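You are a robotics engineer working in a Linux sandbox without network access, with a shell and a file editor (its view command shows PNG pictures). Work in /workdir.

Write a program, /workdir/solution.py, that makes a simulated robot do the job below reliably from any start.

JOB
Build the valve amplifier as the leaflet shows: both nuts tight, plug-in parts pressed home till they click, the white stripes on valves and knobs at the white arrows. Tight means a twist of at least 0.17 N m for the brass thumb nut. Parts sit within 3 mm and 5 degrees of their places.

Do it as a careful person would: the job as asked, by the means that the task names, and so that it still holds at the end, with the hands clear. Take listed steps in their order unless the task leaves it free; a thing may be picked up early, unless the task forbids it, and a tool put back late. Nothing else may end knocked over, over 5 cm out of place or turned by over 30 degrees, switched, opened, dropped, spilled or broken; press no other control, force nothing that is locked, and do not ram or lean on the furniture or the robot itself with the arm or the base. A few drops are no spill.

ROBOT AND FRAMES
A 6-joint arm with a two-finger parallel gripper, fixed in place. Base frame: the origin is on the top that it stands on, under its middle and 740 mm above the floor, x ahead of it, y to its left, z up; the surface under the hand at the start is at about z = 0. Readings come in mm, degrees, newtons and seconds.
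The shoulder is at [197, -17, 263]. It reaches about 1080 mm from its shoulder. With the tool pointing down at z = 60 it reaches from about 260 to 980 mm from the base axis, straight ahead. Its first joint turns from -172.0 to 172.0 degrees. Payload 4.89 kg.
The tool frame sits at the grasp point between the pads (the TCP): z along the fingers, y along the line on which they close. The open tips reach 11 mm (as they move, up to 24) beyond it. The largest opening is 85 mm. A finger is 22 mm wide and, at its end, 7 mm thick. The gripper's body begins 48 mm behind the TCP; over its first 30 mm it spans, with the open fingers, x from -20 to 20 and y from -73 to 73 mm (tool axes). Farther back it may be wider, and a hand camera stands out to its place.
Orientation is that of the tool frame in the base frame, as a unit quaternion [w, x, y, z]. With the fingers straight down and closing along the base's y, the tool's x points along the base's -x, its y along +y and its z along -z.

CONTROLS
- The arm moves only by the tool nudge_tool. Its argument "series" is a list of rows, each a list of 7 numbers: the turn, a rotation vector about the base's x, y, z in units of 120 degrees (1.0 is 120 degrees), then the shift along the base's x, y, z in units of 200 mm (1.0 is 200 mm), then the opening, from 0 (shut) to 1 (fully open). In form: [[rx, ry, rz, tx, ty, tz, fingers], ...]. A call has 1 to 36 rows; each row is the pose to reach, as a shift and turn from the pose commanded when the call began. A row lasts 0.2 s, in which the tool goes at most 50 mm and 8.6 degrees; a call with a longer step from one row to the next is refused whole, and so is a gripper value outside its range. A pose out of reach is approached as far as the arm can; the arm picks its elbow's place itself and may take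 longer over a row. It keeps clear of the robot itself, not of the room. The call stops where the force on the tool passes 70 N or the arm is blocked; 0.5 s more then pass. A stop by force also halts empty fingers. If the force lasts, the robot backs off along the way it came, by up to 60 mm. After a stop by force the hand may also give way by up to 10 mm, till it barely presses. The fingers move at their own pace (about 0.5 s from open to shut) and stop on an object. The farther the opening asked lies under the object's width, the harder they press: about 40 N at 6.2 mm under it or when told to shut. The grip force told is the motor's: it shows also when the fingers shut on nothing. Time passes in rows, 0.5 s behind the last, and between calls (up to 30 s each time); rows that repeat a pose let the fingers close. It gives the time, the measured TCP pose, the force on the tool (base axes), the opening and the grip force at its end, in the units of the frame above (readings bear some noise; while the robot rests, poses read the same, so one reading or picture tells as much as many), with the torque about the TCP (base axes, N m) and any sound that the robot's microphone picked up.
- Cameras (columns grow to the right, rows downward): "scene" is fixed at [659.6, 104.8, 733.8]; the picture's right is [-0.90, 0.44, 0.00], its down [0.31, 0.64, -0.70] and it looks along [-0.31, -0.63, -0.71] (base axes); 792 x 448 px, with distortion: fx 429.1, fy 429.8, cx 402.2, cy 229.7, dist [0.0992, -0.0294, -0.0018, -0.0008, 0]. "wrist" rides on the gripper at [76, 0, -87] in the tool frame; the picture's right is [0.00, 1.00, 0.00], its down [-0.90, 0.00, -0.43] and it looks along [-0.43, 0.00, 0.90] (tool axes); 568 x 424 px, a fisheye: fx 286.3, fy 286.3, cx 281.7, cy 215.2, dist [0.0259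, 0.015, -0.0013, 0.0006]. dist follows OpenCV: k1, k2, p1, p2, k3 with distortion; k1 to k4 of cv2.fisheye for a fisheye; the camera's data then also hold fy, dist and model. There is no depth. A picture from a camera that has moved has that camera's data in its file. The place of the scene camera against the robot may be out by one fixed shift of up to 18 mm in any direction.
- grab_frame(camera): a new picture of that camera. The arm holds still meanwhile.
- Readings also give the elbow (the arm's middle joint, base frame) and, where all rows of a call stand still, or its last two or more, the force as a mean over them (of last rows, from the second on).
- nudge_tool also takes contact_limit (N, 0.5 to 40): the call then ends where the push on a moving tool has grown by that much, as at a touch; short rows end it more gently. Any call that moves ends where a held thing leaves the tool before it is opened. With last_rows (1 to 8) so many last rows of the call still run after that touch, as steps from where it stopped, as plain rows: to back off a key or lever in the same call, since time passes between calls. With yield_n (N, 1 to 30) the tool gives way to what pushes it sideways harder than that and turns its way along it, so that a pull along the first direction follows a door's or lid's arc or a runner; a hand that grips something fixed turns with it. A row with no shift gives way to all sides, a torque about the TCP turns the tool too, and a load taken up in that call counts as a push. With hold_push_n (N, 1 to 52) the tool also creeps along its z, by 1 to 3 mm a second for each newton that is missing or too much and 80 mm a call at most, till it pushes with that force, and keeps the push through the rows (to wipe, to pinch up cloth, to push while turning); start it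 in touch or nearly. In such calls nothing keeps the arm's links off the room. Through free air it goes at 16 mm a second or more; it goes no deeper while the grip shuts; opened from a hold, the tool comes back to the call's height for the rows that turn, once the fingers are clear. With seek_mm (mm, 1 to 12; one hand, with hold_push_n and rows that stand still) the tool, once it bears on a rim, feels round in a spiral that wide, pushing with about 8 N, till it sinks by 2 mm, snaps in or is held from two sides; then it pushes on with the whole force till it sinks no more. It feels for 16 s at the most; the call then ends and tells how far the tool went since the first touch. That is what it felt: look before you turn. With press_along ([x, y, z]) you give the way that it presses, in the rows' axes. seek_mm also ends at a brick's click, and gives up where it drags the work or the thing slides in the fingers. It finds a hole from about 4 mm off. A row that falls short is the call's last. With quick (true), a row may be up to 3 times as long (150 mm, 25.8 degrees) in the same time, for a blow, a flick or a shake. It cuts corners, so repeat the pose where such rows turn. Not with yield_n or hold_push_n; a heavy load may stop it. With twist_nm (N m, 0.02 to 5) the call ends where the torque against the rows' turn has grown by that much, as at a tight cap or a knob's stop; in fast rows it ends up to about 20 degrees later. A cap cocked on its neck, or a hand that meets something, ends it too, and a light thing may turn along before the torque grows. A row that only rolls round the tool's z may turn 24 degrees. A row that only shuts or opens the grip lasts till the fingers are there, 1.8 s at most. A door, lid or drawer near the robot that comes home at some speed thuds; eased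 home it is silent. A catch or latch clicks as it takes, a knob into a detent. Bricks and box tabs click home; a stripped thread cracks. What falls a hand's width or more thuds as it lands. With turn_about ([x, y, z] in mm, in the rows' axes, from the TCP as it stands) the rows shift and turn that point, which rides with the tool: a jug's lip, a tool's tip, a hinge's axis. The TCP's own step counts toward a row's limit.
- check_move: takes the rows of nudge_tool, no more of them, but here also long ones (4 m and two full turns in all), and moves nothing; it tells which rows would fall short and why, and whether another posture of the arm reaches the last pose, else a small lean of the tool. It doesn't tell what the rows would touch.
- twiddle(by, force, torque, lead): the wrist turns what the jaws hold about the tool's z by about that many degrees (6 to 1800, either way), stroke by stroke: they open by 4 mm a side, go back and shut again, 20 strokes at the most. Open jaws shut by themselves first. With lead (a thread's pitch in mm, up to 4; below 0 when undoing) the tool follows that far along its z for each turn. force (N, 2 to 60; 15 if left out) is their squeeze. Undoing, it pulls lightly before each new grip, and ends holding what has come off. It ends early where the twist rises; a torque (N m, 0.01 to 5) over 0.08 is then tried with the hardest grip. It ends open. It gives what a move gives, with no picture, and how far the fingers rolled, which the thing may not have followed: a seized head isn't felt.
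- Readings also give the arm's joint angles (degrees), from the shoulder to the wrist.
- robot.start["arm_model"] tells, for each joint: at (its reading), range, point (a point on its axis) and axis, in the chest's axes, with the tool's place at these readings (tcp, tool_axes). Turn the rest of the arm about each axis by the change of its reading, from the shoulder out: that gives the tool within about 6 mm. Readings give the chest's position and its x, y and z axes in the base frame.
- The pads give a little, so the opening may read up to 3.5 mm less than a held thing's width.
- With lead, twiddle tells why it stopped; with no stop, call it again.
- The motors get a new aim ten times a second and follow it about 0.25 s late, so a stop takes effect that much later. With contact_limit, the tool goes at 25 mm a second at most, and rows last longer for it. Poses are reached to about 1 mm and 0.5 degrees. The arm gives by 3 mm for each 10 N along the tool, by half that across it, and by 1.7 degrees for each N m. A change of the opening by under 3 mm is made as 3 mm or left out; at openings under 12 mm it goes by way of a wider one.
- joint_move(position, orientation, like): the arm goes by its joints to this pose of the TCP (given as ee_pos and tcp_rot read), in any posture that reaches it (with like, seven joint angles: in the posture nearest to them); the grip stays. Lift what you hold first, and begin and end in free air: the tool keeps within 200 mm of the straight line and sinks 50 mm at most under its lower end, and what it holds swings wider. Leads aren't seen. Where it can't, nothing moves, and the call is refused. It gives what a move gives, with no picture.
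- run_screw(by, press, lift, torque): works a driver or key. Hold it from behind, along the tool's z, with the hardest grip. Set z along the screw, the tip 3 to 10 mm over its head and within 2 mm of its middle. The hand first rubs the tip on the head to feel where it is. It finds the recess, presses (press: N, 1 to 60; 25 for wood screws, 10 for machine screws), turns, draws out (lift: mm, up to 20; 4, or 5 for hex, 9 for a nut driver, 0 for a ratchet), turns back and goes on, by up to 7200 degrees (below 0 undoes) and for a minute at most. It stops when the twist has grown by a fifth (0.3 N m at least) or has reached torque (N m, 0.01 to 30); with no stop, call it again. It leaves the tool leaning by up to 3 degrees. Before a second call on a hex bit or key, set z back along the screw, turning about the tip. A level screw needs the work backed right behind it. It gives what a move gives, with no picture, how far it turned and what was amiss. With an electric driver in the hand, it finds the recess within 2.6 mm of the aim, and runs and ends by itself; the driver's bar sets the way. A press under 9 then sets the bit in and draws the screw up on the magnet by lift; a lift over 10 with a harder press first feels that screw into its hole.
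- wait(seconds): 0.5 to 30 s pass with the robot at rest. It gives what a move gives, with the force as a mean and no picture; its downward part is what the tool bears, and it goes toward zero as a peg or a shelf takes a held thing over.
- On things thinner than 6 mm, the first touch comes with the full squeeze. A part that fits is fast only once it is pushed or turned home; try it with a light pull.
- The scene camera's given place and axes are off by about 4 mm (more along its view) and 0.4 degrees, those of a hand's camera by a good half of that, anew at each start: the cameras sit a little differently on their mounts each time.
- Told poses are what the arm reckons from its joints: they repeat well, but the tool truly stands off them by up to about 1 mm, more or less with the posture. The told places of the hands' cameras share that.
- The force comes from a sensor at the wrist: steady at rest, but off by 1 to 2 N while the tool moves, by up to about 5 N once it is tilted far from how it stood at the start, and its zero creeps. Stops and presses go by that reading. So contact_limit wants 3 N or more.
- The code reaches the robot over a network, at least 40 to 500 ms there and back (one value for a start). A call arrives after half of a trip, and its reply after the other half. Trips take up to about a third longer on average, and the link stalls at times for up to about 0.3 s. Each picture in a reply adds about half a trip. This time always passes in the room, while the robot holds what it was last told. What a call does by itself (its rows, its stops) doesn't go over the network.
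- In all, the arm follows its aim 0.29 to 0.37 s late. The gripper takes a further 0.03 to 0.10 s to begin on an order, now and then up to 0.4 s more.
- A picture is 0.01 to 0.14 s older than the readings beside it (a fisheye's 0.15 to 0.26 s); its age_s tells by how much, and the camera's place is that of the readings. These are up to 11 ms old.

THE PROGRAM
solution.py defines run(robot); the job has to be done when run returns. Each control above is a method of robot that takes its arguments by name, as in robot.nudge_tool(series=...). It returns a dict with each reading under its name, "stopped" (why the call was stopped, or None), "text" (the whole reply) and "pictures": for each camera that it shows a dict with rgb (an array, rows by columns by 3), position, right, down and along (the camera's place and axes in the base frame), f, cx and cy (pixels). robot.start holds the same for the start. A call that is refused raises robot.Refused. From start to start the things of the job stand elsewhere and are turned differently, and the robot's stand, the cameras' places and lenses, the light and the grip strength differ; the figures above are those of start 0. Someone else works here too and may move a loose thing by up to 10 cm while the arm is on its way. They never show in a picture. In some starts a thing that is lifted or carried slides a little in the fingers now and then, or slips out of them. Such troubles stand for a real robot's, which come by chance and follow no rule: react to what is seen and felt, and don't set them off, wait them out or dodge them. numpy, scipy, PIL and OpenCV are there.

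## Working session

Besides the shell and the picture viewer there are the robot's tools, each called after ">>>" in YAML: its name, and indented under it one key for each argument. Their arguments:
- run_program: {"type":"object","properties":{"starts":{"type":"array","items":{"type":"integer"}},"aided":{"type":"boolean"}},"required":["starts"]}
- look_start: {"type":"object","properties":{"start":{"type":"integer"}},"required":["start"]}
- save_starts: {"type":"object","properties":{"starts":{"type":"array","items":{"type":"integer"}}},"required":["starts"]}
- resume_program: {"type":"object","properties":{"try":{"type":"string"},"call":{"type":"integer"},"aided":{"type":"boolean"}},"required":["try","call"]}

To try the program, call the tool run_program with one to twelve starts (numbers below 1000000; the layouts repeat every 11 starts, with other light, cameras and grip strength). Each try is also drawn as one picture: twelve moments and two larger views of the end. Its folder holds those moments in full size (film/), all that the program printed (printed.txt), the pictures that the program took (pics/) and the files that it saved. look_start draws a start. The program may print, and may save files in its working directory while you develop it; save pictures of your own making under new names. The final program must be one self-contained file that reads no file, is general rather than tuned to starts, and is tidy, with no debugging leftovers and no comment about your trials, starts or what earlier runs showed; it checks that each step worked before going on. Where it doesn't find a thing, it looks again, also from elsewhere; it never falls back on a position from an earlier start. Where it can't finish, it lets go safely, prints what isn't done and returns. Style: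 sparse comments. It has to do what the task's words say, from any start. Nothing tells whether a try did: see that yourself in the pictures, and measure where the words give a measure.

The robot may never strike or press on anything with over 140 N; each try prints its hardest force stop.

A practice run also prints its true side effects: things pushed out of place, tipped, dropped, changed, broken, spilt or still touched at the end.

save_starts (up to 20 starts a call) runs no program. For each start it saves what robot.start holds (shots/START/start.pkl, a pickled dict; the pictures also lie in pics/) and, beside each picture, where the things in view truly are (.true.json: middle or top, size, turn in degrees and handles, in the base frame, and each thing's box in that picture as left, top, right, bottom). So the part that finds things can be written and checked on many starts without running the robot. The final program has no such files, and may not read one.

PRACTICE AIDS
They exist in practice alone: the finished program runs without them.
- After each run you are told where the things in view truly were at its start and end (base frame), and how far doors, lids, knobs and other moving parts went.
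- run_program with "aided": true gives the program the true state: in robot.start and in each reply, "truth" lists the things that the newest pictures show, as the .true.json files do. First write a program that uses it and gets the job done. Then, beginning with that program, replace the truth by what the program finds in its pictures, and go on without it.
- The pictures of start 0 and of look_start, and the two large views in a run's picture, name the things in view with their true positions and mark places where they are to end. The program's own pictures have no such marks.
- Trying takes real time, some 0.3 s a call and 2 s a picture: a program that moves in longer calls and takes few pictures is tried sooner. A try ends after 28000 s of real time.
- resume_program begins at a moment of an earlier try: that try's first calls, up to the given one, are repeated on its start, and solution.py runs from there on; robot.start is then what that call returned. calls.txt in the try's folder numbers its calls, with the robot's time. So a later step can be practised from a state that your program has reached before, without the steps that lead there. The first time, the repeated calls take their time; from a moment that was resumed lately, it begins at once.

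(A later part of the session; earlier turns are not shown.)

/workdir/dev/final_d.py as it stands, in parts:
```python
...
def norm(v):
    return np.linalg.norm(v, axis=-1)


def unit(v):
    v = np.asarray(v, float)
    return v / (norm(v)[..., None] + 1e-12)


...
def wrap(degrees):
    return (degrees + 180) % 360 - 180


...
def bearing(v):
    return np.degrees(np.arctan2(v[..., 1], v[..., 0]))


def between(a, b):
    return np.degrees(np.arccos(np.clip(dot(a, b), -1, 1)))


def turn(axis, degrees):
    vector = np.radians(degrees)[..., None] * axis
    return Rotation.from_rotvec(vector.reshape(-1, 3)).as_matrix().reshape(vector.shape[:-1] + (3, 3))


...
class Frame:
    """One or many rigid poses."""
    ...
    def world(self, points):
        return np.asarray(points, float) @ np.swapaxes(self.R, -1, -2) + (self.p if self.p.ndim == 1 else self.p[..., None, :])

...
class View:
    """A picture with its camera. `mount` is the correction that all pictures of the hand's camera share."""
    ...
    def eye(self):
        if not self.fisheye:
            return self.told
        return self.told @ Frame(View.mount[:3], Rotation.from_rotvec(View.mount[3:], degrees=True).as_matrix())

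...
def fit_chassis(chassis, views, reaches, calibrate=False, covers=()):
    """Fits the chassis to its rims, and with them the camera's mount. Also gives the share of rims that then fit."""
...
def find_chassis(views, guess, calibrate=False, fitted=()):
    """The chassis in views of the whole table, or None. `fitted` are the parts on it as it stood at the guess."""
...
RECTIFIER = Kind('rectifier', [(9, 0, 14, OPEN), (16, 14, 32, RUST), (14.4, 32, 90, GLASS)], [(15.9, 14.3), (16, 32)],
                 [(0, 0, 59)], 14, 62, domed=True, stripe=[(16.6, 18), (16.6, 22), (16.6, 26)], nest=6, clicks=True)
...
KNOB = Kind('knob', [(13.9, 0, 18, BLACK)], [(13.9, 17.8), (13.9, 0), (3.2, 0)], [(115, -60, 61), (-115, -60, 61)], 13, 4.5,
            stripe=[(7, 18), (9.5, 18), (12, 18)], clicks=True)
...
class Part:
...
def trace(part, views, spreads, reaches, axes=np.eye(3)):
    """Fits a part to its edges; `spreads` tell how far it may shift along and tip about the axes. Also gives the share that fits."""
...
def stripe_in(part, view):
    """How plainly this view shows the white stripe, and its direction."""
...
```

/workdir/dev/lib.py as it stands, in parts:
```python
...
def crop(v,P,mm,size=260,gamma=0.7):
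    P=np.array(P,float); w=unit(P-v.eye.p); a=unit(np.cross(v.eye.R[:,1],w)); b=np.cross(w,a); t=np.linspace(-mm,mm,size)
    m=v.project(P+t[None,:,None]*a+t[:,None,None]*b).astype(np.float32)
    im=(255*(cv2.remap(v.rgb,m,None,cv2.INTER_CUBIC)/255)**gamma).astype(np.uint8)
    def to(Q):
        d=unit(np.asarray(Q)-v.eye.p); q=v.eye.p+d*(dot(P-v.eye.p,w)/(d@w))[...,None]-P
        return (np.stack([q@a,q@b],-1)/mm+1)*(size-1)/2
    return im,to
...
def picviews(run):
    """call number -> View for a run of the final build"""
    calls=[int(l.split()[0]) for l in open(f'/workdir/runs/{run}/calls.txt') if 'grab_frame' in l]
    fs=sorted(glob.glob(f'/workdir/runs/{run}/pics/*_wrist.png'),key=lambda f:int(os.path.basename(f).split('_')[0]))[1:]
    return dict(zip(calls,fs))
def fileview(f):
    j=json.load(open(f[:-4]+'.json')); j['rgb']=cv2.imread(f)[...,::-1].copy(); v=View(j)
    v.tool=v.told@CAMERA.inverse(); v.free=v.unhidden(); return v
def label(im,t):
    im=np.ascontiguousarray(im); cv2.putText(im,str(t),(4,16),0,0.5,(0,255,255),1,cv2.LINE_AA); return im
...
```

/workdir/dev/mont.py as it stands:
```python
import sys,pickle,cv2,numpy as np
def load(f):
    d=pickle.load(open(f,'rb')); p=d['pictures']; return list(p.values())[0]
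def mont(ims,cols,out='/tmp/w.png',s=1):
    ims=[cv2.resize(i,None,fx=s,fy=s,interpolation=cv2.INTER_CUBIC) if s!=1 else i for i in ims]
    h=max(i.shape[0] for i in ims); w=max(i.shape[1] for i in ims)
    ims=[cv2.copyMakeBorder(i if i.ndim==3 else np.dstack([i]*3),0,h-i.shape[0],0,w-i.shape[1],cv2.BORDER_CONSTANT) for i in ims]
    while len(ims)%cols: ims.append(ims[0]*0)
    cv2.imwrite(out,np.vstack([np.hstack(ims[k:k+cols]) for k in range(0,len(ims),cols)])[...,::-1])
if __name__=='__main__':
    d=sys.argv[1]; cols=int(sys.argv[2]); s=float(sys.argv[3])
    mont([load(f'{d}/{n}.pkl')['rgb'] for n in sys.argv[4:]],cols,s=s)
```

>>> run_program:
  starts: [500,501,502,503,504,505,506,507,508,509,510,511]

```text
start 500: the program ran to its end; ended at 1704 s after 798 calls; force stops 0; side effects: none; picture: runs/036_start500/film.png
truly, at the start (base frame, mm): amplifier chassis middle [300.0, -553.0, 52.0], turned 86.0 degrees; ring transformer middle [117.0, -908.0, 14.0], turned -146.0 degrees; clamp plate middle [305.0, -787.0, 6.0], turned 7.0 degrees; ring transformer middle [227.0, -980.0, 14.0], turned -13.0 degrees; clamp plate middle [223.0, -884.0, 6.0], turned -64.0 degrees; red damper ring middle [378.0, -793.0, 6.0], turned -53.0 degrees; red damper ring middle [128.0, -291.0, 6.0], turned -8.0 degrees; brass thumb nut middle [446.0, -796.0, 7.0], turned -96.0 degrees; brass thumb nut middle [304.0, -963.0, 7.0], turned -164.0 degrees; power valve middle [237.0, -335.0, 52.0], turned 90.0 degrees; driver valve middle [305.0, -335.0, 42.0], turned 90.0 degrees; blue capacitor middle [469.0, -617.0, 23.0], turned 139.0 degrees; black knob middle [475.0, -354.0, 9.0], turned 42.0 degrees; power valve middle [237.0, -265.0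, 52.0], turned 90.0 degrees; driver valve middle [358.0, -295.0, 29.0], turned 21.0 degrees; blue capacitor middle [215.0, -818.0, 23.0], turned -106.0 degrees
truly, at the end (base frame, mm): amplifier chassis middle [300.0, -552.0, 52.0], turned 86.0 degrees; ring transformer middle [241.0, -653.0, 72.0], turned 135.0 degrees; clamp plate middle [255.0, -444.0, 92.0], turned 10.0 degrees; ring transformer middle [255.0, -444.0, 72.0], turned 2.0 degrees; clamp plate middle [240.0, -653.0, 92.0], turned -52.0 degrees; red damper ring middle [363.0, -516.0, 73.0], turned 4.0 degrees; red damper ring middle [357.0, -597.0, 73.0], turned 81.0 degrees; brass thumb nut middle [255.0, -444.0, 104.0], turned 94.0 degrees; brass thumb nut middle [240.0, -653.0, 104.0], turned 23.0 degrees; power valve middle [313.0, -481.0, 105.0], turned 86.0 degrees; driver valve middle [362.0, -517.0, 89.0], turned 131.0 degrees; blue capacitor middle [243.0, -505.0, 81.0], turned 120.0 degrees; black knob middle [366.0, -442.0, 70.0], turned 87.0 degrees; power valve middle [303.0, -625.0, 105.0], turned 86.0 degrees; driver valve middle [357.0, -597.0, 89.0], turned 58.0 degrees; blue capacitor middle [237.0, -591.0, 81.0], turned -94.0 degrees
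Trying again: the ring transformer has been moved.
Trying again: the arm fell short (stopped in row 7: the held thing left the tool; the commanded pose is now the measured one).

start 501: the program ran to its end; ended at 1844 s after 770 calls; force stops 0; side effects: none; picture: runs/036_start501/film.png
truly, at the start (base frame, mm): amplifier chassis middle [244.0, -558.0, 52.0], turned 91.0 degrees; ring transformer middle [219.0, -786.0, 14.0], turned 160.0 degrees; clamp plate middle [98.0, -947.0, 6.0], turned -151.0 degrees; ring transformer middle [124.0, -771.0, 14.0], turned 138.0 degrees; clamp plate middle [458.0, -892.0, 6.0], turned 69.0 degrees; red damper ring middle [320.0, -118.0, 6.0], turned 139.0 degrees; red damper ring middle [200.0, -130.0, 6.0], turned 91.0 degrees; brass thumb nut middle [500.0, -712.0, 7.0], turned 38.0 degrees; brass thumb nut middle [318.0, -861.0, 7.0], turned 39.0 degrees; power valve middle [146.0, -342.0, 52.0], turned 85.0 degrees; driver valve middle [279.0, -324.0, 10.0], turned 92.0 degrees; blue capacitor middle [383.0, -606.0, 23.0], turned 24.0 degrees; black knob middle [360.0, -308.0, 9.0], turned 118.0 degrees; power valve middle [152.0, -272.0, 52.0], turned 85.0 degrees; driver valve middle [220.0, -277.0, 42.0], turned 85.0 degrees; blue capacitor middle [206.0, -925.0, 23.0], turned -153.0 degrees
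truly, at the end (base frame, mm): amplifier chassis middle [244.0, -558.0, 52.0], turned 91.0 degrees; ring transformer middle [191.0, -454.0, 72.0], turned 163.0 degrees; clamp plate middle [191.0, -453.0, 92.0], turned -150.0 degrees; ring transformer middle [195.0, -664.0, 72.0], turned 139.0 degrees; clamp plate middle [195.0, -663.0, 92.0], turned 46.0 degrees; red damper ring middle [305.0, -597.0, 73.0], turned 167.0 degrees; red damper ring middle [304.0, -517.0, 73.0], turned 130.0 degrees; brass thumb nut middle [194.0, -664.0, 104.0], turned -166.0 degrees; brass thumb nut middle [190.0, -454.0, 104.0], turned -138.0 degrees; power valve middle [251.0, -486.0, 105.0], turned 90.0 degrees; driver valve middle [305.0, -597.0, 89.0], turned 17.0 degrees; blue capacitor middle [184.0, -516.0, 82.0], turned -5.0 degrees; black knob middle [300.0, -442.0, 70.0], turned 91.0 degrees; power valve middle [253.0, -630.0, 105.0], turned 92.0 degrees; driver valve middle [303.0, -517.0, 89.0], turned 131.0 degrees; blue capacitor middle [185.0, -602.0, 81.0], turned -152.0 degrees
Trying again: the ring transformer slipped out.

start 502: the program ran to its end; ended at 1535 s after 745 calls; force stops 0; side effects: none; picture: runs/036_start502/film.png
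truly, at the start (base frame, mm): amplifier chassis middle [627.0, 142.0, 52.0], turned 124.0 degrees; ring transformer middle [331.0, 151.0, 14.0], turned -92.0 degrees; clamp plate middle [341.0, -25.0, 6.0], turned -138.0 degrees; ring transformer middle [470.0, -106.0, 14.0], turned -99.0 degrees; clamp plate middle [381.0, -198.0, 6.0], turned -131.0 degrees; red damper ring middle [492.0, 330.0, 6.0], turned -169.0 degrees; red damper ring middle [978.0, 216.0, 6.0], turned 19.0 degrees; brass thumb nut middle [472.0, -10.0, 7.0], turned -21.0 degrees; brass thumb nut middle [379.0, 40.0, 7.0], turned -83.0 degrees; power valve middle [637.0, 374.0, 52.0], turned 45.0 degrees; driver valve middle [685.0, 326.0, 42.0], turned 45.0 degrees; blue capacitor middle [384.0, -89.0, 23.0], turned 48.0 degrees; black knob middle [871.0, 280.0, 9.0], turned 45.0 degrees; power valve middle [687.0, 423.0, 52.0], turned 45.0 degrees; driver valve middle [735.0, 319.0, 29.0], turned 35.0 degrees; blue capacitor middle [478.0, 52.0, 23.0], turned -143.0 degrees
truly, at the end (base frame, mm): amplifier chassis middle [625.0, 142.0, 52.0], turned 124.0 degrees; ring transformer middle [523.0, 200.0, 72.0], turned -118.0 degrees; clamp plate middle [641.0, 27.0, 92.0], turned -115.0 degrees; ring transformer middle [641.0, 25.0, 72.0], turned -65.0 degrees; clamp plate middle [523.0, 200.0, 92.0], turned -85.0 degrees; red damper ring middle [653.0, 209.0, 73.0], turned -180.0 degrees; red damper ring middle [698.0, 142.0, 73.0], turned 39.0 degrees; brass thumb nut middle [523.0, 200.0, 104.0], turned -162.0 degrees; brass thumb nut middle [641.0, 26.0, 104.0], turned 110.0 degrees; power valve middle [591.0, 206.0, 105.0], turned 125.0 degrees; driver valve middle [652.0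, 209.0, 89.0], turned 34.0 degrees; blue capacitor middle [600.0, 73.0, 81.0], turned 82.0 degrees; black knob middle [609.0, 270.0, 70.0], turned 125.0 degrees; power valve middle [672.0, 87.0, 105.0], turned 124.0 degrees; driver valve middle [697.0, 143.0, 89.0], turned 38.0 degrees; blue capacitor middle [552.0, 144.0, 81.0], turned -154.0 degrees
Trying again: the clamp plate has been moved.

start 503: the program ran to its end; ended at 1579 s after 765 calls; force stops 0; side effects: none; picture: runs/036_start503/film.png
truly, at the start (base frame, mm): amplifier chassis middle [411.0, -522.0, 52.0], turned 176.0 degrees; ring transformer middle [174.0, -725.0, 14.0], turned -34.0 degrees; clamp plate middle [155.0, -534.0, 6.0], turned 180.0 degrees; ring transformer middle [510.0, -752.0, 14.0], turned -177.0 degrees; clamp plate middle [306.0, -734.0, 6.0], turned 143.0 degrees; red damper ring middle [502.0, -257.0, 6.0], turned 80.0 degrees; red damper ring middle [372.0, -353.0, 6.0], turned -48.0 degrees; brass thumb nut middle [342.0, -667.0, 7.0], turned 52.0 degrees; brass thumb nut middle [422.0, -718.0, 7.0], turned 176.0 degrees; power valve middle [71.0, -258.0, 15.0], turned 95.0 degrees; driver valve middle [340.0, -377.0, 29.0], turned -152.0 degrees; blue capacitor middle [199.0, -972.0, 23.0], turned -159.0 degrees; black knob middle [410.0, -246.0, 9.0], turned 114.0 degrees; power valve middle [181.0, -202.0, 52.0], turned 85.0 degrees; driver valve middle [249.0, -208.0, 42.0], turned 85.0 degrees; blue capacitor middle [312.0, -863.0, 23.0], turned 158.0 degrees
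truly, at the end (base frame, mm): amplifier chassis middle [411.0, -521.0, 52.0], turned 176.0 degrees; ring transformer middle [512.0, -581.0, 72.0], turned 8.0 degrees; clamp plate middle [512.0, -581.0, 92.0], turned -154.0 degrees; ring transformer middle [303.0, -565.0, 72.0], turned -166.0 degrees; clamp plate middle [303.0, -566.0, 92.0], turned 139.0 degrees; red damper ring middle [456.0, -465.0, 73.0], turned 45.0 degrees; red damper ring middle [376.0, -458.0, 73.0], turned -68.0 degrees; brass thumb nut middle [512.0, -581.0, 104.0], turned -98.0 degrees; brass thumb nut middle [303.0, -565.0, 104.0], turned 8.0 degrees; power valve middle [484.0, -518.0, 105.0], turned 176.0 degrees; driver valve middle [376.0, -458.0, 89.0], turned -155.0 degrees; blue capacitor middle [450.0, -584.0, 81.0], turned -118.0 degrees; black knob middle [301.0, -455.0, 70.0], turned 175.0 degrees; power valve middle [340.0, -508.0, 105.0], turned 175.0 degrees; driver valve middle [456.0, -464.0, 89.0], turned -143.0 degrees; blue capacitor middle [364.0, -578.0, 81.0], turned -176.0 degrees

start 504: the program ran to its end; ended at 1553 s after 713 calls; force stops 0; side effects: none; picture: runs/036_start504/film.png
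truly, at the start (base frame, mm): amplifier chassis middle [425.0, -501.0, 52.0], turned 5.0 degrees; ring transformer middle [295.0, -905.0, 14.0], turned -171.0 degrees; clamp plate middle [369.0, -707.0, 6.0], turned -14.0 degrees; ring transformer middle [222.0, -710.0, 14.0], turned -150.0 degrees; clamp plate middle [211.0, -613.0, 6.0], turned 129.0 degrees; red damper ring middle [417.0, -166.0, 6.0], turned -135.0 degrees; red damper ring middle [434.0, -331.0, 6.0], turned 21.0 degrees; brass thumb nut middle [341.0, -821.0, 7.0], turned 132.0 degrees; brass thumb nut middle [506.0, -803.0, 7.0], turned -125.0 degrees; power valve middle [164.0, -389.0, 46.0], turned 22.0 degrees; driver valve middle [367.0, -330.0, 29.0], turned -112.0 degrees; blue capacitor middle [307.0, -668.0, 23.0], turned -66.0 degrees; black knob middle [489.0, -300.0, 9.0], turned 47.0 degrees; power valve middle [265.0, -270.0, 52.0], turned 88.0 degrees; driver valve middle [393.0, -250.0, 10.0], turned -93.0 degrees; blue capacitor middle [425.0, -816.0, 23.0], turned -167.0 degrees
truly, at the end (base frame, mm): amplifier chassis middle [425.0, -500.0, 52.0], turned 5.0 degrees; ring transformer middle [316.0, -458.0, 72.0], turned -151.0 degrees; clamp plate middle [316.0, -457.0, 92.0], turned -9.0 degrees; ring transformer middle [525.0, -439.0, 72.0], turned -115.0 degrees; clamp plate middle [525.0, -438.0, 92.0], turned 170.0 degrees; red damper ring middle [390.0, -563.0, 73.0], turned -160.0 degrees; red damper ring middle [470.0, -556.0, 73.0], turned 10.0 degrees; brass thumb nut middle [525.0, -439.0, 104.0], turned -14.0 degrees; brass thumb nut middle [316.0, -457.0, 104.0], turned 82.0 degrees; power valve middle [354.0, -514.0, 105.0], turned 6.0 degrees; driver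 valve middle [470.0, -556.0, 89.0], turned -121.0 degrees; blue capacitor middle [463.0, -436.0, 81.0], turned -30.0 degrees; black knob middle [544.0, -548.0, 70.0], turned 5.0 degrees; power valve middle [497.0, -501.0, 105.0], turned 4.0 degrees; driver valve middle [390.0, -563.0, 89.0], turned -147.0 degrees; blue capacitor middle [377.0, -444.0, 81.0], turned -116.0 degrees

start 505: the program ran to its end; ended at 1483 s after 726 calls; force stops 0; side effects: none; picture: runs/036_start505/film.png
truly, at the start (base frame, mm): amplifier chassis middle [285.0, -520.0, 52.0], turned -176.0 degrees; ring transformer middle [394.0, -700.0, 14.0], turned -1.0 degrees; clamp plate middle [232.0, -862.0, 6.0], turned 122.0 degrees; ring transformer middle [184.0, -695.0, 14.0], turned 106.0 degrees; clamp plate middle [210.0, -970.0, 6.0], turned 13.0 degrees; red damper ring middle [432.0, -215.0, 6.0], turned 178.0 degrees; red damper ring middle [382.0, -293.0, 6.0], turned -107.0 degrees; brass thumb nut middle [518.0, -680.0, 7.0], turned -74.0 degrees; brass thumb nut middle [426.0, -902.0, 7.0], turned 34.0 degrees; power valve middle [217.0, -396.0, 37.0], turned 42.0 degrees; driver valve middle [305.0, -335.0, 42.0], turned 90.0 degrees; blue capacitor middle [269.0, -698.0, 23.0], turned 134.0 degrees; black knob middle [454.0, -356.0, 9.0], turned 109.0 degrees; power valve middle [102.0, -359.0, 46.0], turned -78.0 degrees; driver valve middle [305.0, -265.0, 42.0], turned 90.0 degrees; blue capacitor middle [492.0, -744.0, 23.0], turned -80.0 degrees
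truly, at the end (base frame, mm): amplifier chassis middle [285.0, -520.0, 52.0], turned -176.0 degrees; ring transformer middle [184.0, -578.0, 72.0], turned 18.0 degrees; clamp plate middle [184.0, -578.0, 92.0], turned 127.0 degrees; ring transformer middle [393.0, -565.0, 72.0], turned 155.0 degrees; clamp plate middle [393.0, -564.0, 92.0], turned 30.0 degrees; red damper ring middle [321.0, -457.0, 73.0], turned 150.0 degrees; red damper ring middle [241.0, -463.0, 73.0], turned -133.0 degrees; brass thumb nut middle [183.0, -578.0, 104.0], turned 91.0 degrees; brass thumb nut middle [393.0, -565.0, 104.0], turned -141.0 degrees; power valve middle [356.0, -507.0, 105.0], turned -177.0 degrees; driver valve middle [241.0, -462.0, 89.0], turned 78.0 degrees; blue capacitor middle [246.0, -582.0, 81.0], turned -177.0 degrees; black knob middle [166.0, -469.0, 70.0], turned -177.0 degrees; power valve middle [212.0, -516.0, 105.0], turned -176.0 degrees; driver valve middle [321.0, -457.0, 89.0], turned 94.0 degrees; blue capacitor middle [331.0, -577.0, 81.0], turned -31.0 degrees

start 506: the program ran to its end; ended at 1594 s after 657 calls; force stops 0; side effects: none; picture: runs/036_start506/film.png
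truly, at the start (base frame, mm): amplifier chassis middle [371.0, -625.0, 52.0], turned -177.0 degrees; ring transformer middle [190.0, -965.0, 14.0], turned -25.0 degrees; clamp plate middle [140.0, -522.0, 6.0], turned -172.0 degrees; ring transformer middle [89.0, -858.0, 14.0], turned -10.0 degrees; clamp plate middle [112.0, -644.0, 6.0], turned -136.0 degrees; red damper ring middle [493.0, -166.0, 6.0], turned -84.0 degrees; red damper ring middle [221.0, -481.0, 6.0], turned 99.0 degrees; brass thumb nut middle [429.0, -784.0, 7.0], turned -50.0 degrees; brass thumb nut middle [238.0, -785.0, 7.0], turned -158.0 degrees; power valve middle [297.0, -472.0, 46.0], turned 20.0 degrees; driver valve middle [255.0, -374.0, 29.0], turned 103.0 degrees; blue capacitor middle [367.0, -868.0, 23.0], turned -78.0 degrees; black knob middle [351.0, -237.0, 9.0], turned 80.0 degrees; power valve middle [209.0, -422.0, 46.0], turned -73.0 degrees; driver valve middle [255.0, -265.0, 42.0], turned 90.0 degrees; blue capacitor middle [219.0, -876.0, 23.0], turned -107.0 degrees
truly, at the end (base frame, mm): amplifier chassis middle [371.0, -625.0, 52.0], turned -177.0 degrees; ring transformer middle [478.0, -672.0, 72.0], turned 23.0 degrees; clamp plate middle [479.0, -672.0, 92.0], turned -164.0 degrees; ring transformer middle [269.0, -683.0, 72.0], turned 24.0 degrees; clamp plate middle [269.0, -683.0, 92.0], turned -133.0 degrees; red damper ring middle [408.0, -563.0, 73.0], turned -110.0 degrees; red damper ring middle [328.0, -568.0, 73.0], turned 117.0 degrees; brass thumb nut middle [269.0, -683.0, 104.0], turned 135.0 degrees; brass thumb nut middle [479.0, -671.0, 104.0], turned 53.0 degrees; power valve middle [299.0, -621.0, 105.0], turned -177.0 degrees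; driver valve middle [328.0, -567.0, 89.0], turned 107.0 degrees; blue capacitor middle [331.0, -688.0, 81.0], turned -45.0 degrees; black knob middle [253.0, -574.0, 70.0], turned -178.0 degrees; power valve middle [443.0, -613.0, 105.0], turned -177.0 degrees; driver valve middle [408.0, -563.0, 89.0], turned 93.0 degrees; blue capacitor middle [417.0, -683.0, 81.0], turned -43.0 degrees

start 507: the program ran to its end; ended at 1401 s after 677 calls; force stops 0; side effects: none; picture: runs/036_start507/film.png
truly, at the start (base frame, mm): amplifier chassis middle [285.0, -550.0, 52.0], turned 90.0 degrees; ring transformer middle [562.0, -703.0, 14.0], turned 51.0 degrees; clamp plate middle [506.0, -573.0, 6.0], turned 48.0 degrees; ring transformer middle [308.0, -912.0, 14.0], turned 147.0 degrees; clamp plate middle [225.0, -905.0, 6.0], turned 90.0 degrees; red damper ring middle [439.0, -263.0, 6.0], turned 149.0 degrees; red damper ring middle [365.0, -157.0, 6.0], turned -92.0 degrees; brass thumb nut middle [413.0, -630.0, 7.0], turned -6.0 degrees; brass thumb nut middle [372.0, -840.0, 7.0], turned 49.0 degrees; power valve middle [132.0, -257.0, 46.0], turned -15.0 degrees; driver valve middle [307.0, -327.0, 42.0], turned 89.0 degrees; blue capacitor middle [457.0, -752.0, 23.0], turned 161.0 degrees; black knob middle [543.0, -297.0, 9.0], turned -134.0 degrees; power valve middle [240.0, -257.0, 52.0], turned 89.0 degrees; driver valve middle [348.0, -254.0, 29.0], turned 29.0 degrees; blue capacitor middle [168.0, -785.0, 23.0], turned -125.0 degrees
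truly, at the end (base frame, mm): amplifier chassis middle [285.0, -550.0, 52.0], turned 90.0 degrees; ring transformer middle [234.0, -444.0, 72.0], turned 21.0 degrees; clamp plate middle [234.0, -654.0, 92.0], turned 18.0 degrees; ring transformer middle [234.0, -654.0, 72.0], turned 150.0 degrees; clamp plate middle [234.0, -444.0, 92.0], turned 90.0 degrees; red damper ring middle [345.0, -510.0, 73.0], turned 179.0 degrees; red damper ring middle [345.0, -590.0, 73.0], turned -91.0 degrees; brass thumb nut middle [233.0, -444.0, 104.0], turned 106.0 degrees; brass thumb nut middle [233.0, -654.0, 104.0], turned -125.0 degrees; power valve middle [293.0, -622.0, 105.0], turned 90.0 degrees; driver valve middle [345.0, -510.0, 89.0], turned 135.0 degrees; blue capacitor middle [225.0, -592.0, 81.0], turned 146.0 degrees; black knob middle [343.0, -435.0, 70.0], turned 90.0 degrees; power valve middle [293.0, -478.0, 105.0], turned 90.0 degrees; driver valve middle [345.0, -590.0, 89.0], turned 74.0 degrees; blue capacitor middle [225.0, -507.0, 81.0], turned -125.0 degrees

start 508: the program ran to its end; ended at 1628 s after 747 calls; force stops 0; side effects: none; picture: runs/036_start508/film.png
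truly, at the start (base frame, mm): amplifier chassis middle [548.0, 317.0, 52.0], turned 176.0 degrees; ring transformer middle [938.0, 165.0, 14.0], turned 171.0 degrees; clamp plate middle [453.0, 478.0, 6.0], turned -9.0 degrees; ring transformer middle [572.0, 149.0, 14.0], turned -79.0 degrees; clamp plate middle [1051.0, 278.0, 6.0], turned -148.0 degrees; red damper ring middle [441.0, 125.0, 6.0], turned 144.0 degrees; red damper ring middle [359.0, 517.0, 6.0], turned -161.0 degrees; brass thumb nut middle [693.0, 483.0, 7.0], turned 163.0 degrees; brass thumb nut middle [834.0, 318.0, 7.0], turned 155.0 degrees; power valve middle [334.0, 268.0, 52.0], turned 178.0 degrees; driver valve middle [337.0, 395.0, 10.0], turned 179.0 degrees; blue capacitor middle [891.0, 332.0, 23.0], turned 84.0 degrees; black knob middle [137.0, 360.0, 9.0], turned -81.0 degrees; power valve middle [347.0, 116.0, 46.0], turned 78.0 degrees; driver valve middle [266.0, 338.0, 42.0], turned 178.0 degrees; blue capacitor middle [684.0, 163.0, 23.0], turned 113.0 degrees
truly, at the end (base frame, mm): amplifier chassis middle [548.0, 317.0, 52.0], turned 176.0 degrees; ring transformer middle [649.0, 257.0, 72.0], turned 167.0 degrees; clamp plate middle [439.0, 273.0, 91.0], turned -20.0 degrees; ring transformer middle [440.0, 273.0, 72.0], turned -83.0 degrees; clamp plate middle [649.0, 258.0, 91.0], turned 147.0 degrees; red damper ring middle [593.0, 374.0, 73.0], turned -145.0 degrees; red damper ring middle [513.0, 379.0, 73.0], turned -135.0 degrees; brass thumb nut middle [649.0, 257.0, 104.0], turned -21.0 degrees; brass thumb nut middle [440.0, 272.0, 104.0], turned -6.0 degrees; power valve middle [477.0, 330.0, 105.0], turned 176.0 degrees; driver valve middle [592.0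, 374.0, 89.0], turned 41.0 degrees; blue capacitor middle [587.0, 254.0, 81.0], turned 80.0 degrees; black knob middle [667.0, 366.0, 70.0], turned 178.0 degrees; power valve middle [620.0, 320.0, 105.0], turned 176.0 degrees; driver valve middle [512.0, 379.0, 89.0], turned -170.0 degrees; blue capacitor middle [501.0, 260.0, 81.0], turned 124.0 degrees

start 509: the program ran to its end; ended at 1801 s after 797 calls; force stops 0; side effects: none; picture: runs/036_start509/film.png
truly, at the start (base frame, mm): amplifier chassis middle [302.0, -440.0, 52.0], turned -4.0 degrees; ring transformer middle [286.0, -991.0, 14.0], turned -159.0 degrees; clamp plate middle [200.0, -595.0, 6.0], turned -110.0 degrees; ring transformer middle [-22.0, -824.0, 14.0], turned -17.0 degrees; clamp plate middle [123.0, -768.0, 6.0], turned 157.0 degrees; red damper ring middle [57.0, -495.0, 6.0], turned 116.0 degrees; red damper ring middle [302.0, -217.0, 6.0], turned -170.0 degrees; brass thumb nut middle [293.0, -579.0, 7.0], turned 68.0 degrees; brass thumb nut middle [322.0, -635.0, 7.0], turned -67.0 degrees; power valve middle [1.0, -274.0, 15.0], turned -174.0 degrees; driver valve middle [243.0, -249.0, 29.0], turned -173.0 degrees; blue capacitor middle [276.0, -695.0, 23.0], turned 167.0 degrees; black knob middle [455.0, -244.0, 9.0], turned 133.0 degrees; power valve middle [126.0, -266.0, 35.0], turned 175.0 degrees; driver valve middle [205.0, -215.0, 42.0], turned 90.0 degrees; blue capacitor middle [51.0, -626.0, 23.0], turned -128.0 degrees
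truly, at the end (base frame, mm): amplifier chassis middle [302.0, -439.0, 52.0], turned -4.0 degrees; ring transformer middle [202.0, -379.0, 72.0], turned -172.0 degrees; clamp plate middle [411.0, -394.0, 91.0], turned -84.0 degrees; ring transformer middle [411.0, -394.0, 72.0], turned 24.0 degrees; clamp plate middle [202.0, -379.0, 91.0], turned 152.0 degrees; red damper ring middle [338.0, -501.0, 73.0], turned 140.0 degrees; red damper ring middle [259.0, -496.0, 73.0], turned 173.0 degrees; brass thumb nut middle [411.0, -394.0, 104.0], turned -89.0 degrees; brass thumb nut middle [201.0, -379.0, 104.0], turned 109.0 degrees; power valve middle [230.0, -441.0, 105.0], turned -5.0 degrees; driver valve middle [338.0, -501.0, 89.0], turned 179.0 degrees; blue capacitor middle [349.0, -382.0, 81.0], turned -152.0 degrees; black knob middle [413.0, -505.0, 70.0], turned -5.0 degrees; power valve middle [374.0, -452.0, 105.0], turned -5.0 degrees; driver valve middle [258.0, -495.0, 89.0], turned 101.0 degrees; blue capacitor middle [264.0, -376.0, 81.0], turned -57.0 degrees
Trying again: the ring transformer slipped out.
Trying again: the ring transformer has been moved.
Trying again: the driver valve has been moved.

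start 510: the program ran to its end; ended at 1804 s after 769 calls; force stops 0; side effects: none; picture: runs/036_start510/film.png
truly, at the start (base frame, mm): amplifier chassis middle [349.0, -532.0, 52.0], turned -162.0 degrees; ring transformer middle [199.0, -735.0, 14.0], turned -24.0 degrees; clamp plate middle [117.0, -826.0, 6.0], turned -93.0 degrees; ring transformer middle [43.0, -767.0, 14.0], turned -171.0 degrees; clamp plate middle [76.0, -941.0, 6.0], turned 28.0 degrees; red damper ring middle [40.0, -556.0, 6.0], turned 36.0 degrees; red damper ring middle [279.0, -355.0, 6.0], turned -102.0 degrees; brass thumb nut middle [344.0, -716.0, 7.0], turned 18.0 degrees; brass thumb nut middle [288.0, -733.0, 7.0], turned -178.0 degrees; power valve middle [60.0, -293.0, 46.0], turned 180.0 degrees; driver valve middle [205.0, -335.0, 42.0], turned 90.0 degrees; blue capacitor middle [335.0, -845.0, 23.0], turned 144.0 degrees; black knob middle [401.0, -244.0, 9.0], turned 159.0 degrees; power valve middle [137.0, -265.0, 52.0], turned 90.0 degrees; driver valve middle [205.0, -265.0, 42.0], turned 90.0 degrees; blue capacitor middle [191.0, -857.0, 23.0], turned -176.0 degrees
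truly, at the end (base frame, mm): amplifier chassis middle [349.0, -531.0, 52.0], turned -162.0 degrees; ring transformer middle [265.0, -613.0, 72.0], turned -51.0 degrees; clamp plate middle [265.0, -613.0, 91.0], turned -89.0 degrees; ring transformer middle [465.0, -549.0, 72.0], turned -168.0 degrees; clamp plate middle [465.0, -548.0, 91.0], turned 46.0 degrees; red damper ring middle [369.0, -462.0, 73.0], turned 70.0 degrees; red damper ring middle [293.0, -487.0, 73.0], turned -99.0 degrees; brass thumb nut middle [265.0, -613.0, 104.0], turned -160.0 degrees; brass thumb nut middle [465.0, -549.0, 104.0], turned 34.0 degrees; power valve middle [415.0, -502.0, 105.0], turned -162.0 degrees; driver valve middle [293.0, -487.0, 89.0], turned 108.0 degrees; blue capacitor middle [327.0, -602.0, 81.0], turned -169.0 degrees; black knob middle [222.0, -512.0, 70.0], turned -162.0 degrees; power valve middle [278.0, -546.0, 105.0], turned -162.0 degrees; driver valve middle [369.0, -462.0, 89.0], turned -177.0 degrees; blue capacitor middle [408.0, -575.0, 81.0], turned 157.0 degrees

start 511: the program ran to its end; ended at 1734 s after 778 calls; force stops 0; side effects: none; picture: runs/036_start511/film.png
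truly, at the start (base frame, mm): amplifier chassis middle [300.0, -553.0, 52.0], turned 86.0 degrees; ring transformer middle [117.0, -908.0, 14.0], turned -146.0 degrees; clamp plate middle [305.0, -787.0, 6.0], turned 7.0 degrees; ring transformer middle [227.0, -980.0, 14.0], turned -13.0 degrees; clamp plate middle [223.0, -884.0, 6.0], turned -64.0 degrees; red damper ring middle [378.0, -793.0, 6.0], turned -53.0 degrees; red damper ring middle [128.0, -291.0, 6.0], turned -8.0 degrees; brass thumb nut middle [446.0, -796.0, 7.0], turned -96.0 degrees; brass thumb nut middle [304.0, -963.0, 7.0], turned -164.0 degrees; power valve middle [237.0, -335.0, 52.0], turned 90.0 degrees; driver valve middle [305.0, -335.0, 42.0], turned 90.0 degrees; blue capacitor middle [469.0, -617.0, 23.0], turned 139.0 degrees; black knob middle [475.0, -354.0, 9.0], turned 42.0 degrees; power valve middle [237.0, -265.0, 52.0], turned 90.0 degrees; driver valve middle [358.0, -295.0, 29.0], turned 21.0 degrees; blue capacitor middle [215.0, -818.0, 23.0], turned -106.0 degrees
truly, at the end (base frame, mm): amplifier chassis middle [300.0, -552.0, 52.0], turned 86.0 degrees; ring transformer middle [256.0, -445.0, 72.0], turned -138.0 degrees; clamp plate middle [256.0, -444.0, 92.0], turned 10.0 degrees; ring transformer middle [240.0, -654.0, 72.0], turned -14.0 degrees; clamp plate middle [241.0, -653.0, 92.0], turned -53.0 degrees; red damper ring middle [363.0, -517.0, 73.0], turned 4.0 degrees; red damper ring middle [357.0, -596.0, 73.0], turned 79.0 degrees; brass thumb nut middle [255.0, -444.0, 104.0], turned 95.0 degrees; brass thumb nut middle [240.0, -653.0, 104.0], turned 35.0 degrees; power valve middle [313.0, -481.0, 105.0], turned 85.0 degrees; driver valve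 middle [363.0, -517.0, 89.0], turned 131.0 degrees; blue capacitor middle [243.0, -506.0, 81.0], turned 120.0 degrees; black knob middle [366.0, -442.0, 70.0], turned 86.0 degrees; power valve middle [303.0, -625.0, 105.0], turned 85.0 degrees; driver valve middle [357.0, -597.0, 89.0], turned 59.0 degrees; blue capacitor middle [237.0, -591.0, 81.0], turned -95.0 degrees
Trying again: the rectifier has been moved.
```

```bash
cd /workdir; ls runs/036_start500 runs/036_start500/film; ls runs/036_start500/pics | tail -4; tail -5 runs/036_start500/calls.txt | cut -c1-200; for k in 500 501 502 503 504 505 506 507 508 509 510 511; do echo $k $(grep -c twiddle runs/036_start$k/calls.txt) $(grep -i "hardest" runs/036_start$k/*.txt | head -1); done
```

```text
runs/036_start500:
calls.txt
film
film.png
pics
printed.txt
solution.py

runs/036_start500/film:
00_0s.png
01_40s.png
02_101s.png
03_149s.png
04_218s.png
05_309s.png
06_521s.png
07_863s.png
08_1124s.png
09_1313s.png
10_1534s.png
11_1704s.png
842_wrist.json
842_wrist.png
849_wrist.json
849_wrist.png
794 1697.7 s nudge_tool
795 1699.3 s nudge_tool
796 1700.5 s nudge_tool
797 1702.3 s nudge_tool
798 1704.1 s nudge_tool
500 4
501 6
502 6
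503 5
504 5
505 6
506 6
507 6
508 6
509 6
510 6
511 5
```

View /workdir/runs/036_start500/film.png

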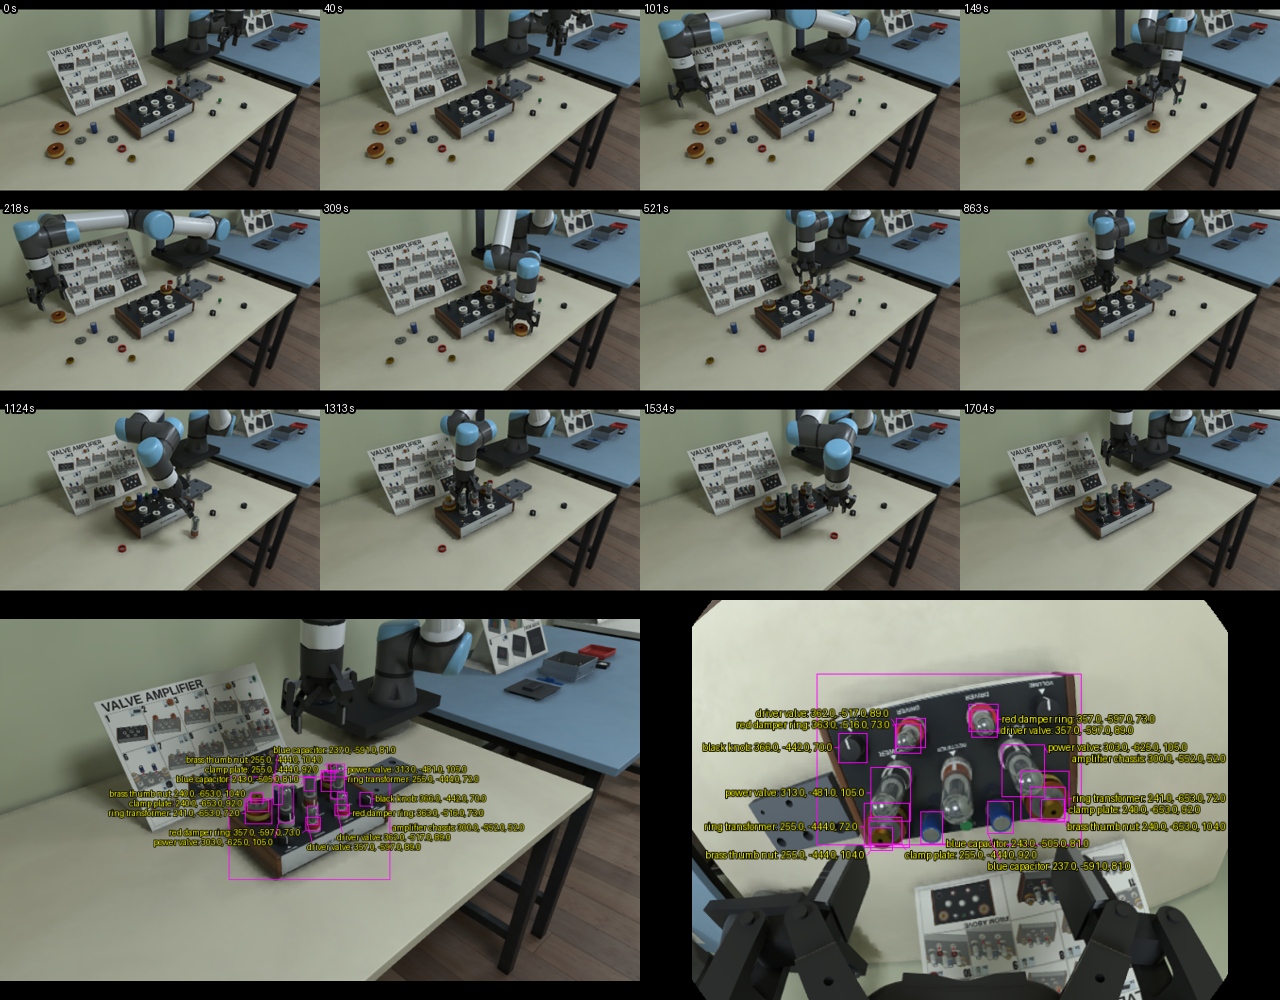

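```bash
cd /workdir; cat > /tmp/m1.py <<'EOF'
import cv2,numpy as np,sys
pre=sys.argv[1]; ks=[int(k) for k in sys.argv[2:]]
ims=[]
for k in ks:
    im=cv2.imread(f'/workdir/runs/{pre}_start{k}/film.png')[640:900,780:1160].copy()
    im=cv2.resize(im,None,fx=1.6,fy=1.6,interpolation=cv2.INTER_CUBIC)
    cv2.putText(im,str(k),(4,20),0,0.7,(0,0,255),2); ims.append(im)
while len(ims)%3: ims.append(0*ims[0])
cv2.imwrite('/tmp/w.png',np.vstack([np.hstack(ims[i:i+3]) for i in range(0,len(ims),3)]))
EOF
python3 /tmp/m1.py 036 500 501 502 503 504 505 506 507 508 509 510 511
```

```text
(no output)
```

View /tmp/w.png

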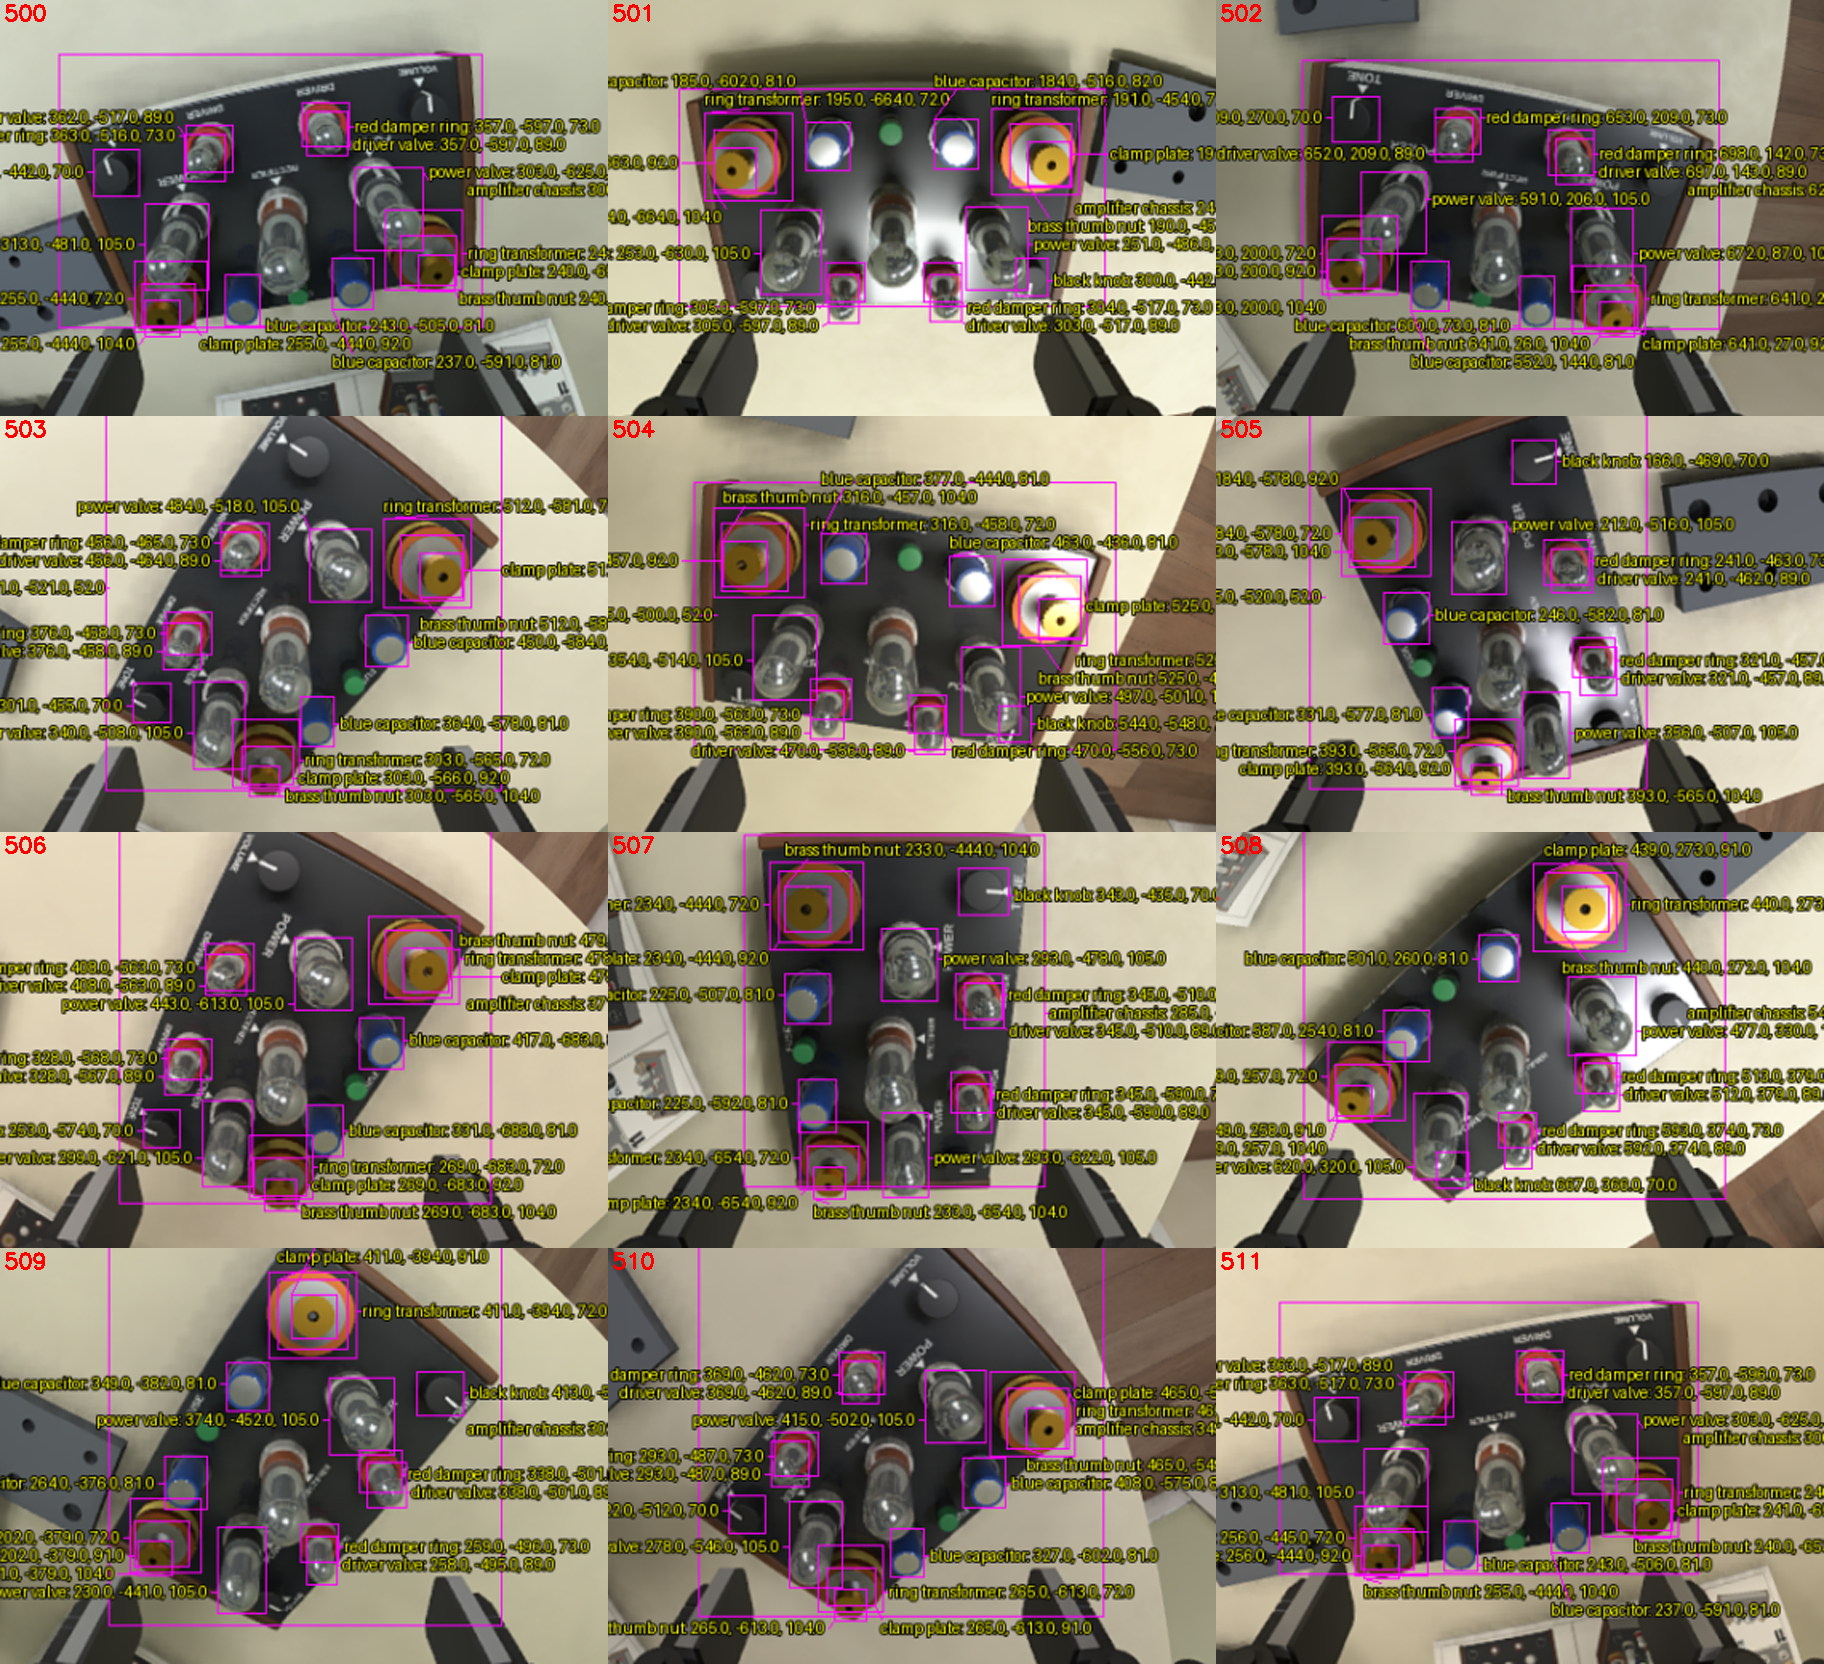

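```bash
cd /workdir; cat > /tmp/m2.py <<'EOF'
exec(open('/workdir/dev/lib.py').read()); log=lambda *a:None
CH={500:(300,-552,86),501:(244,-558,91),502:(625,142,124),503:(411,-521,176),504:(425,-500,5),505:(285,-520,-176),506:(371,-625,-177),507:(285,-550,90),508:(548,317,176),509:(302,-439,-4),510:(349,-531,-162),511:(300,-552,86)}
rows=[[],[],[]]
for k,(x,y,a) in CH.items():
    run=f'036_start{k}'; D=picviews(run); cs=sorted(D); View.mount=np.zeros(6)
    V=[fileview(D[c]) for c in cs[1:21]]
    ch=find_chassis(V[:14],Frame([x,y,0],turn(Z,float(a))),calibrate=True); ch,_=fit_chassis(ch,V,(4,2,1.5),True)
    true=Frame(ch.p,turn(Z,float(a))); arrow=-true.R[:,1]
    L=[fileview(D[c]) for c in cs[-70:]]
    # rectifier: views from its arrow's side, with the hand open, after it was fitted
    rect=Part(RECTIFIER,ch.world(RECTIFIER.seats[0])); res=[]
    for v in L:
        s=v.eye.p-rect.middle
        if norm(s)<290 and between(unit(s*[1,1,0]),arrow)<25 and between(unit(s),Z)>25:
            p,share=trace(rect,[v],np.array([1.5,1.5,2,0.1,0.1,0.1]),(3,2,1.5)); st,w=stripe_in(p,v)
            if share>0.4 and st>0.22: res.append((round(wrap(bearing(w)-bearing(arrow)),1),v,p))
    knob=Part(KNOB,ch.world(KNOB.seats[1])); v=L[-1]; p,share=trace(knob,[v],np.array([1.5,1.5,0.5,0.1,0.1,0.1]),(3,2,1.5)); st,w=stripe_in(p,v)
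    print(k,'chassis',round(wrap(bearing(ch.R[:,0])-a),1),'rect',[float(r[0]) for r in res][-5:],'knob2',round(wrap(bearing(w)-bearing(arrow)),1),round(st,2),(p.foot-knob.foot).round(1))
    rows[0].append(label(crop(res[-1][1],rect.foot+25*Z,38,220)[0],k) if res else np.zeros((220,220,3),np.uint8))
    rows[1].append(label(crop(v,knob.middle,32,220)[0],k))
im=np.vstack([np.hstack(r[i:i+6]) for r in rows[:2] for i in (0,6)])
cv2.imwrite('/tmp/w.png',im[...,::-1])
EOF
timeout 560 python3 /tmp/m2.py
```

```text
500 chassis 0.1 rect [-2.0, -1.3, -1.3] knob2 -0.1 1.39 [-0.2  0.2  0.1]
501 chassis 0.1 rect [-1.0, 0.7, -0.5, 0.1] knob2 0.1 0.68 [ 0.3 -0.3 -0.1]
502 chassis 0.2 rect [3.4, -0.1] knob2 -0.2 1.28 [-1.7 -0.   0.1]
503 chassis -0.1 rect [1.2, 1.1, -1.7] knob2 -0.5 1.15 [-0.1  0.2  0.2]
504 chassis -0.1 rect [0.7, 4.4] knob2 -0.4 1.02 [-0.2  0.9 -0.2]
505 chassis -0.3 rect [0.1, 0.3, 0.1, -1.6, -0.8] knob2 -0.4 0.5 [ 1.   0.4 -0. ]
506 chassis 0.3 rect [0.4, 0.6, -3.3] knob2 0.3 1.03 [0.2 0.6 0.2]
507 chassis 0.0 rect [0.1, -0.6] knob2 1.1 0.7 [-0.3  0.1  0. ]
508 chassis 0.0 rect [-1.4, -1.2, -1.3] knob2 0.1 0.66 [-0.1 -0.6  0.1]
509 chassis -0.0 rect [-1.0] knob2 1.1 1.21 [-0.2  1.  -0.1]
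510 chassis -0.2 rect [-1.3, 1.7, -2.8] knob2 0.4 1.18 [ 0.5 -0.1 -0.1]
511 chassis 0.1 rect [0.6] knob2 -0.1 1.32 [-0.2 -0.1 -0. ]
```

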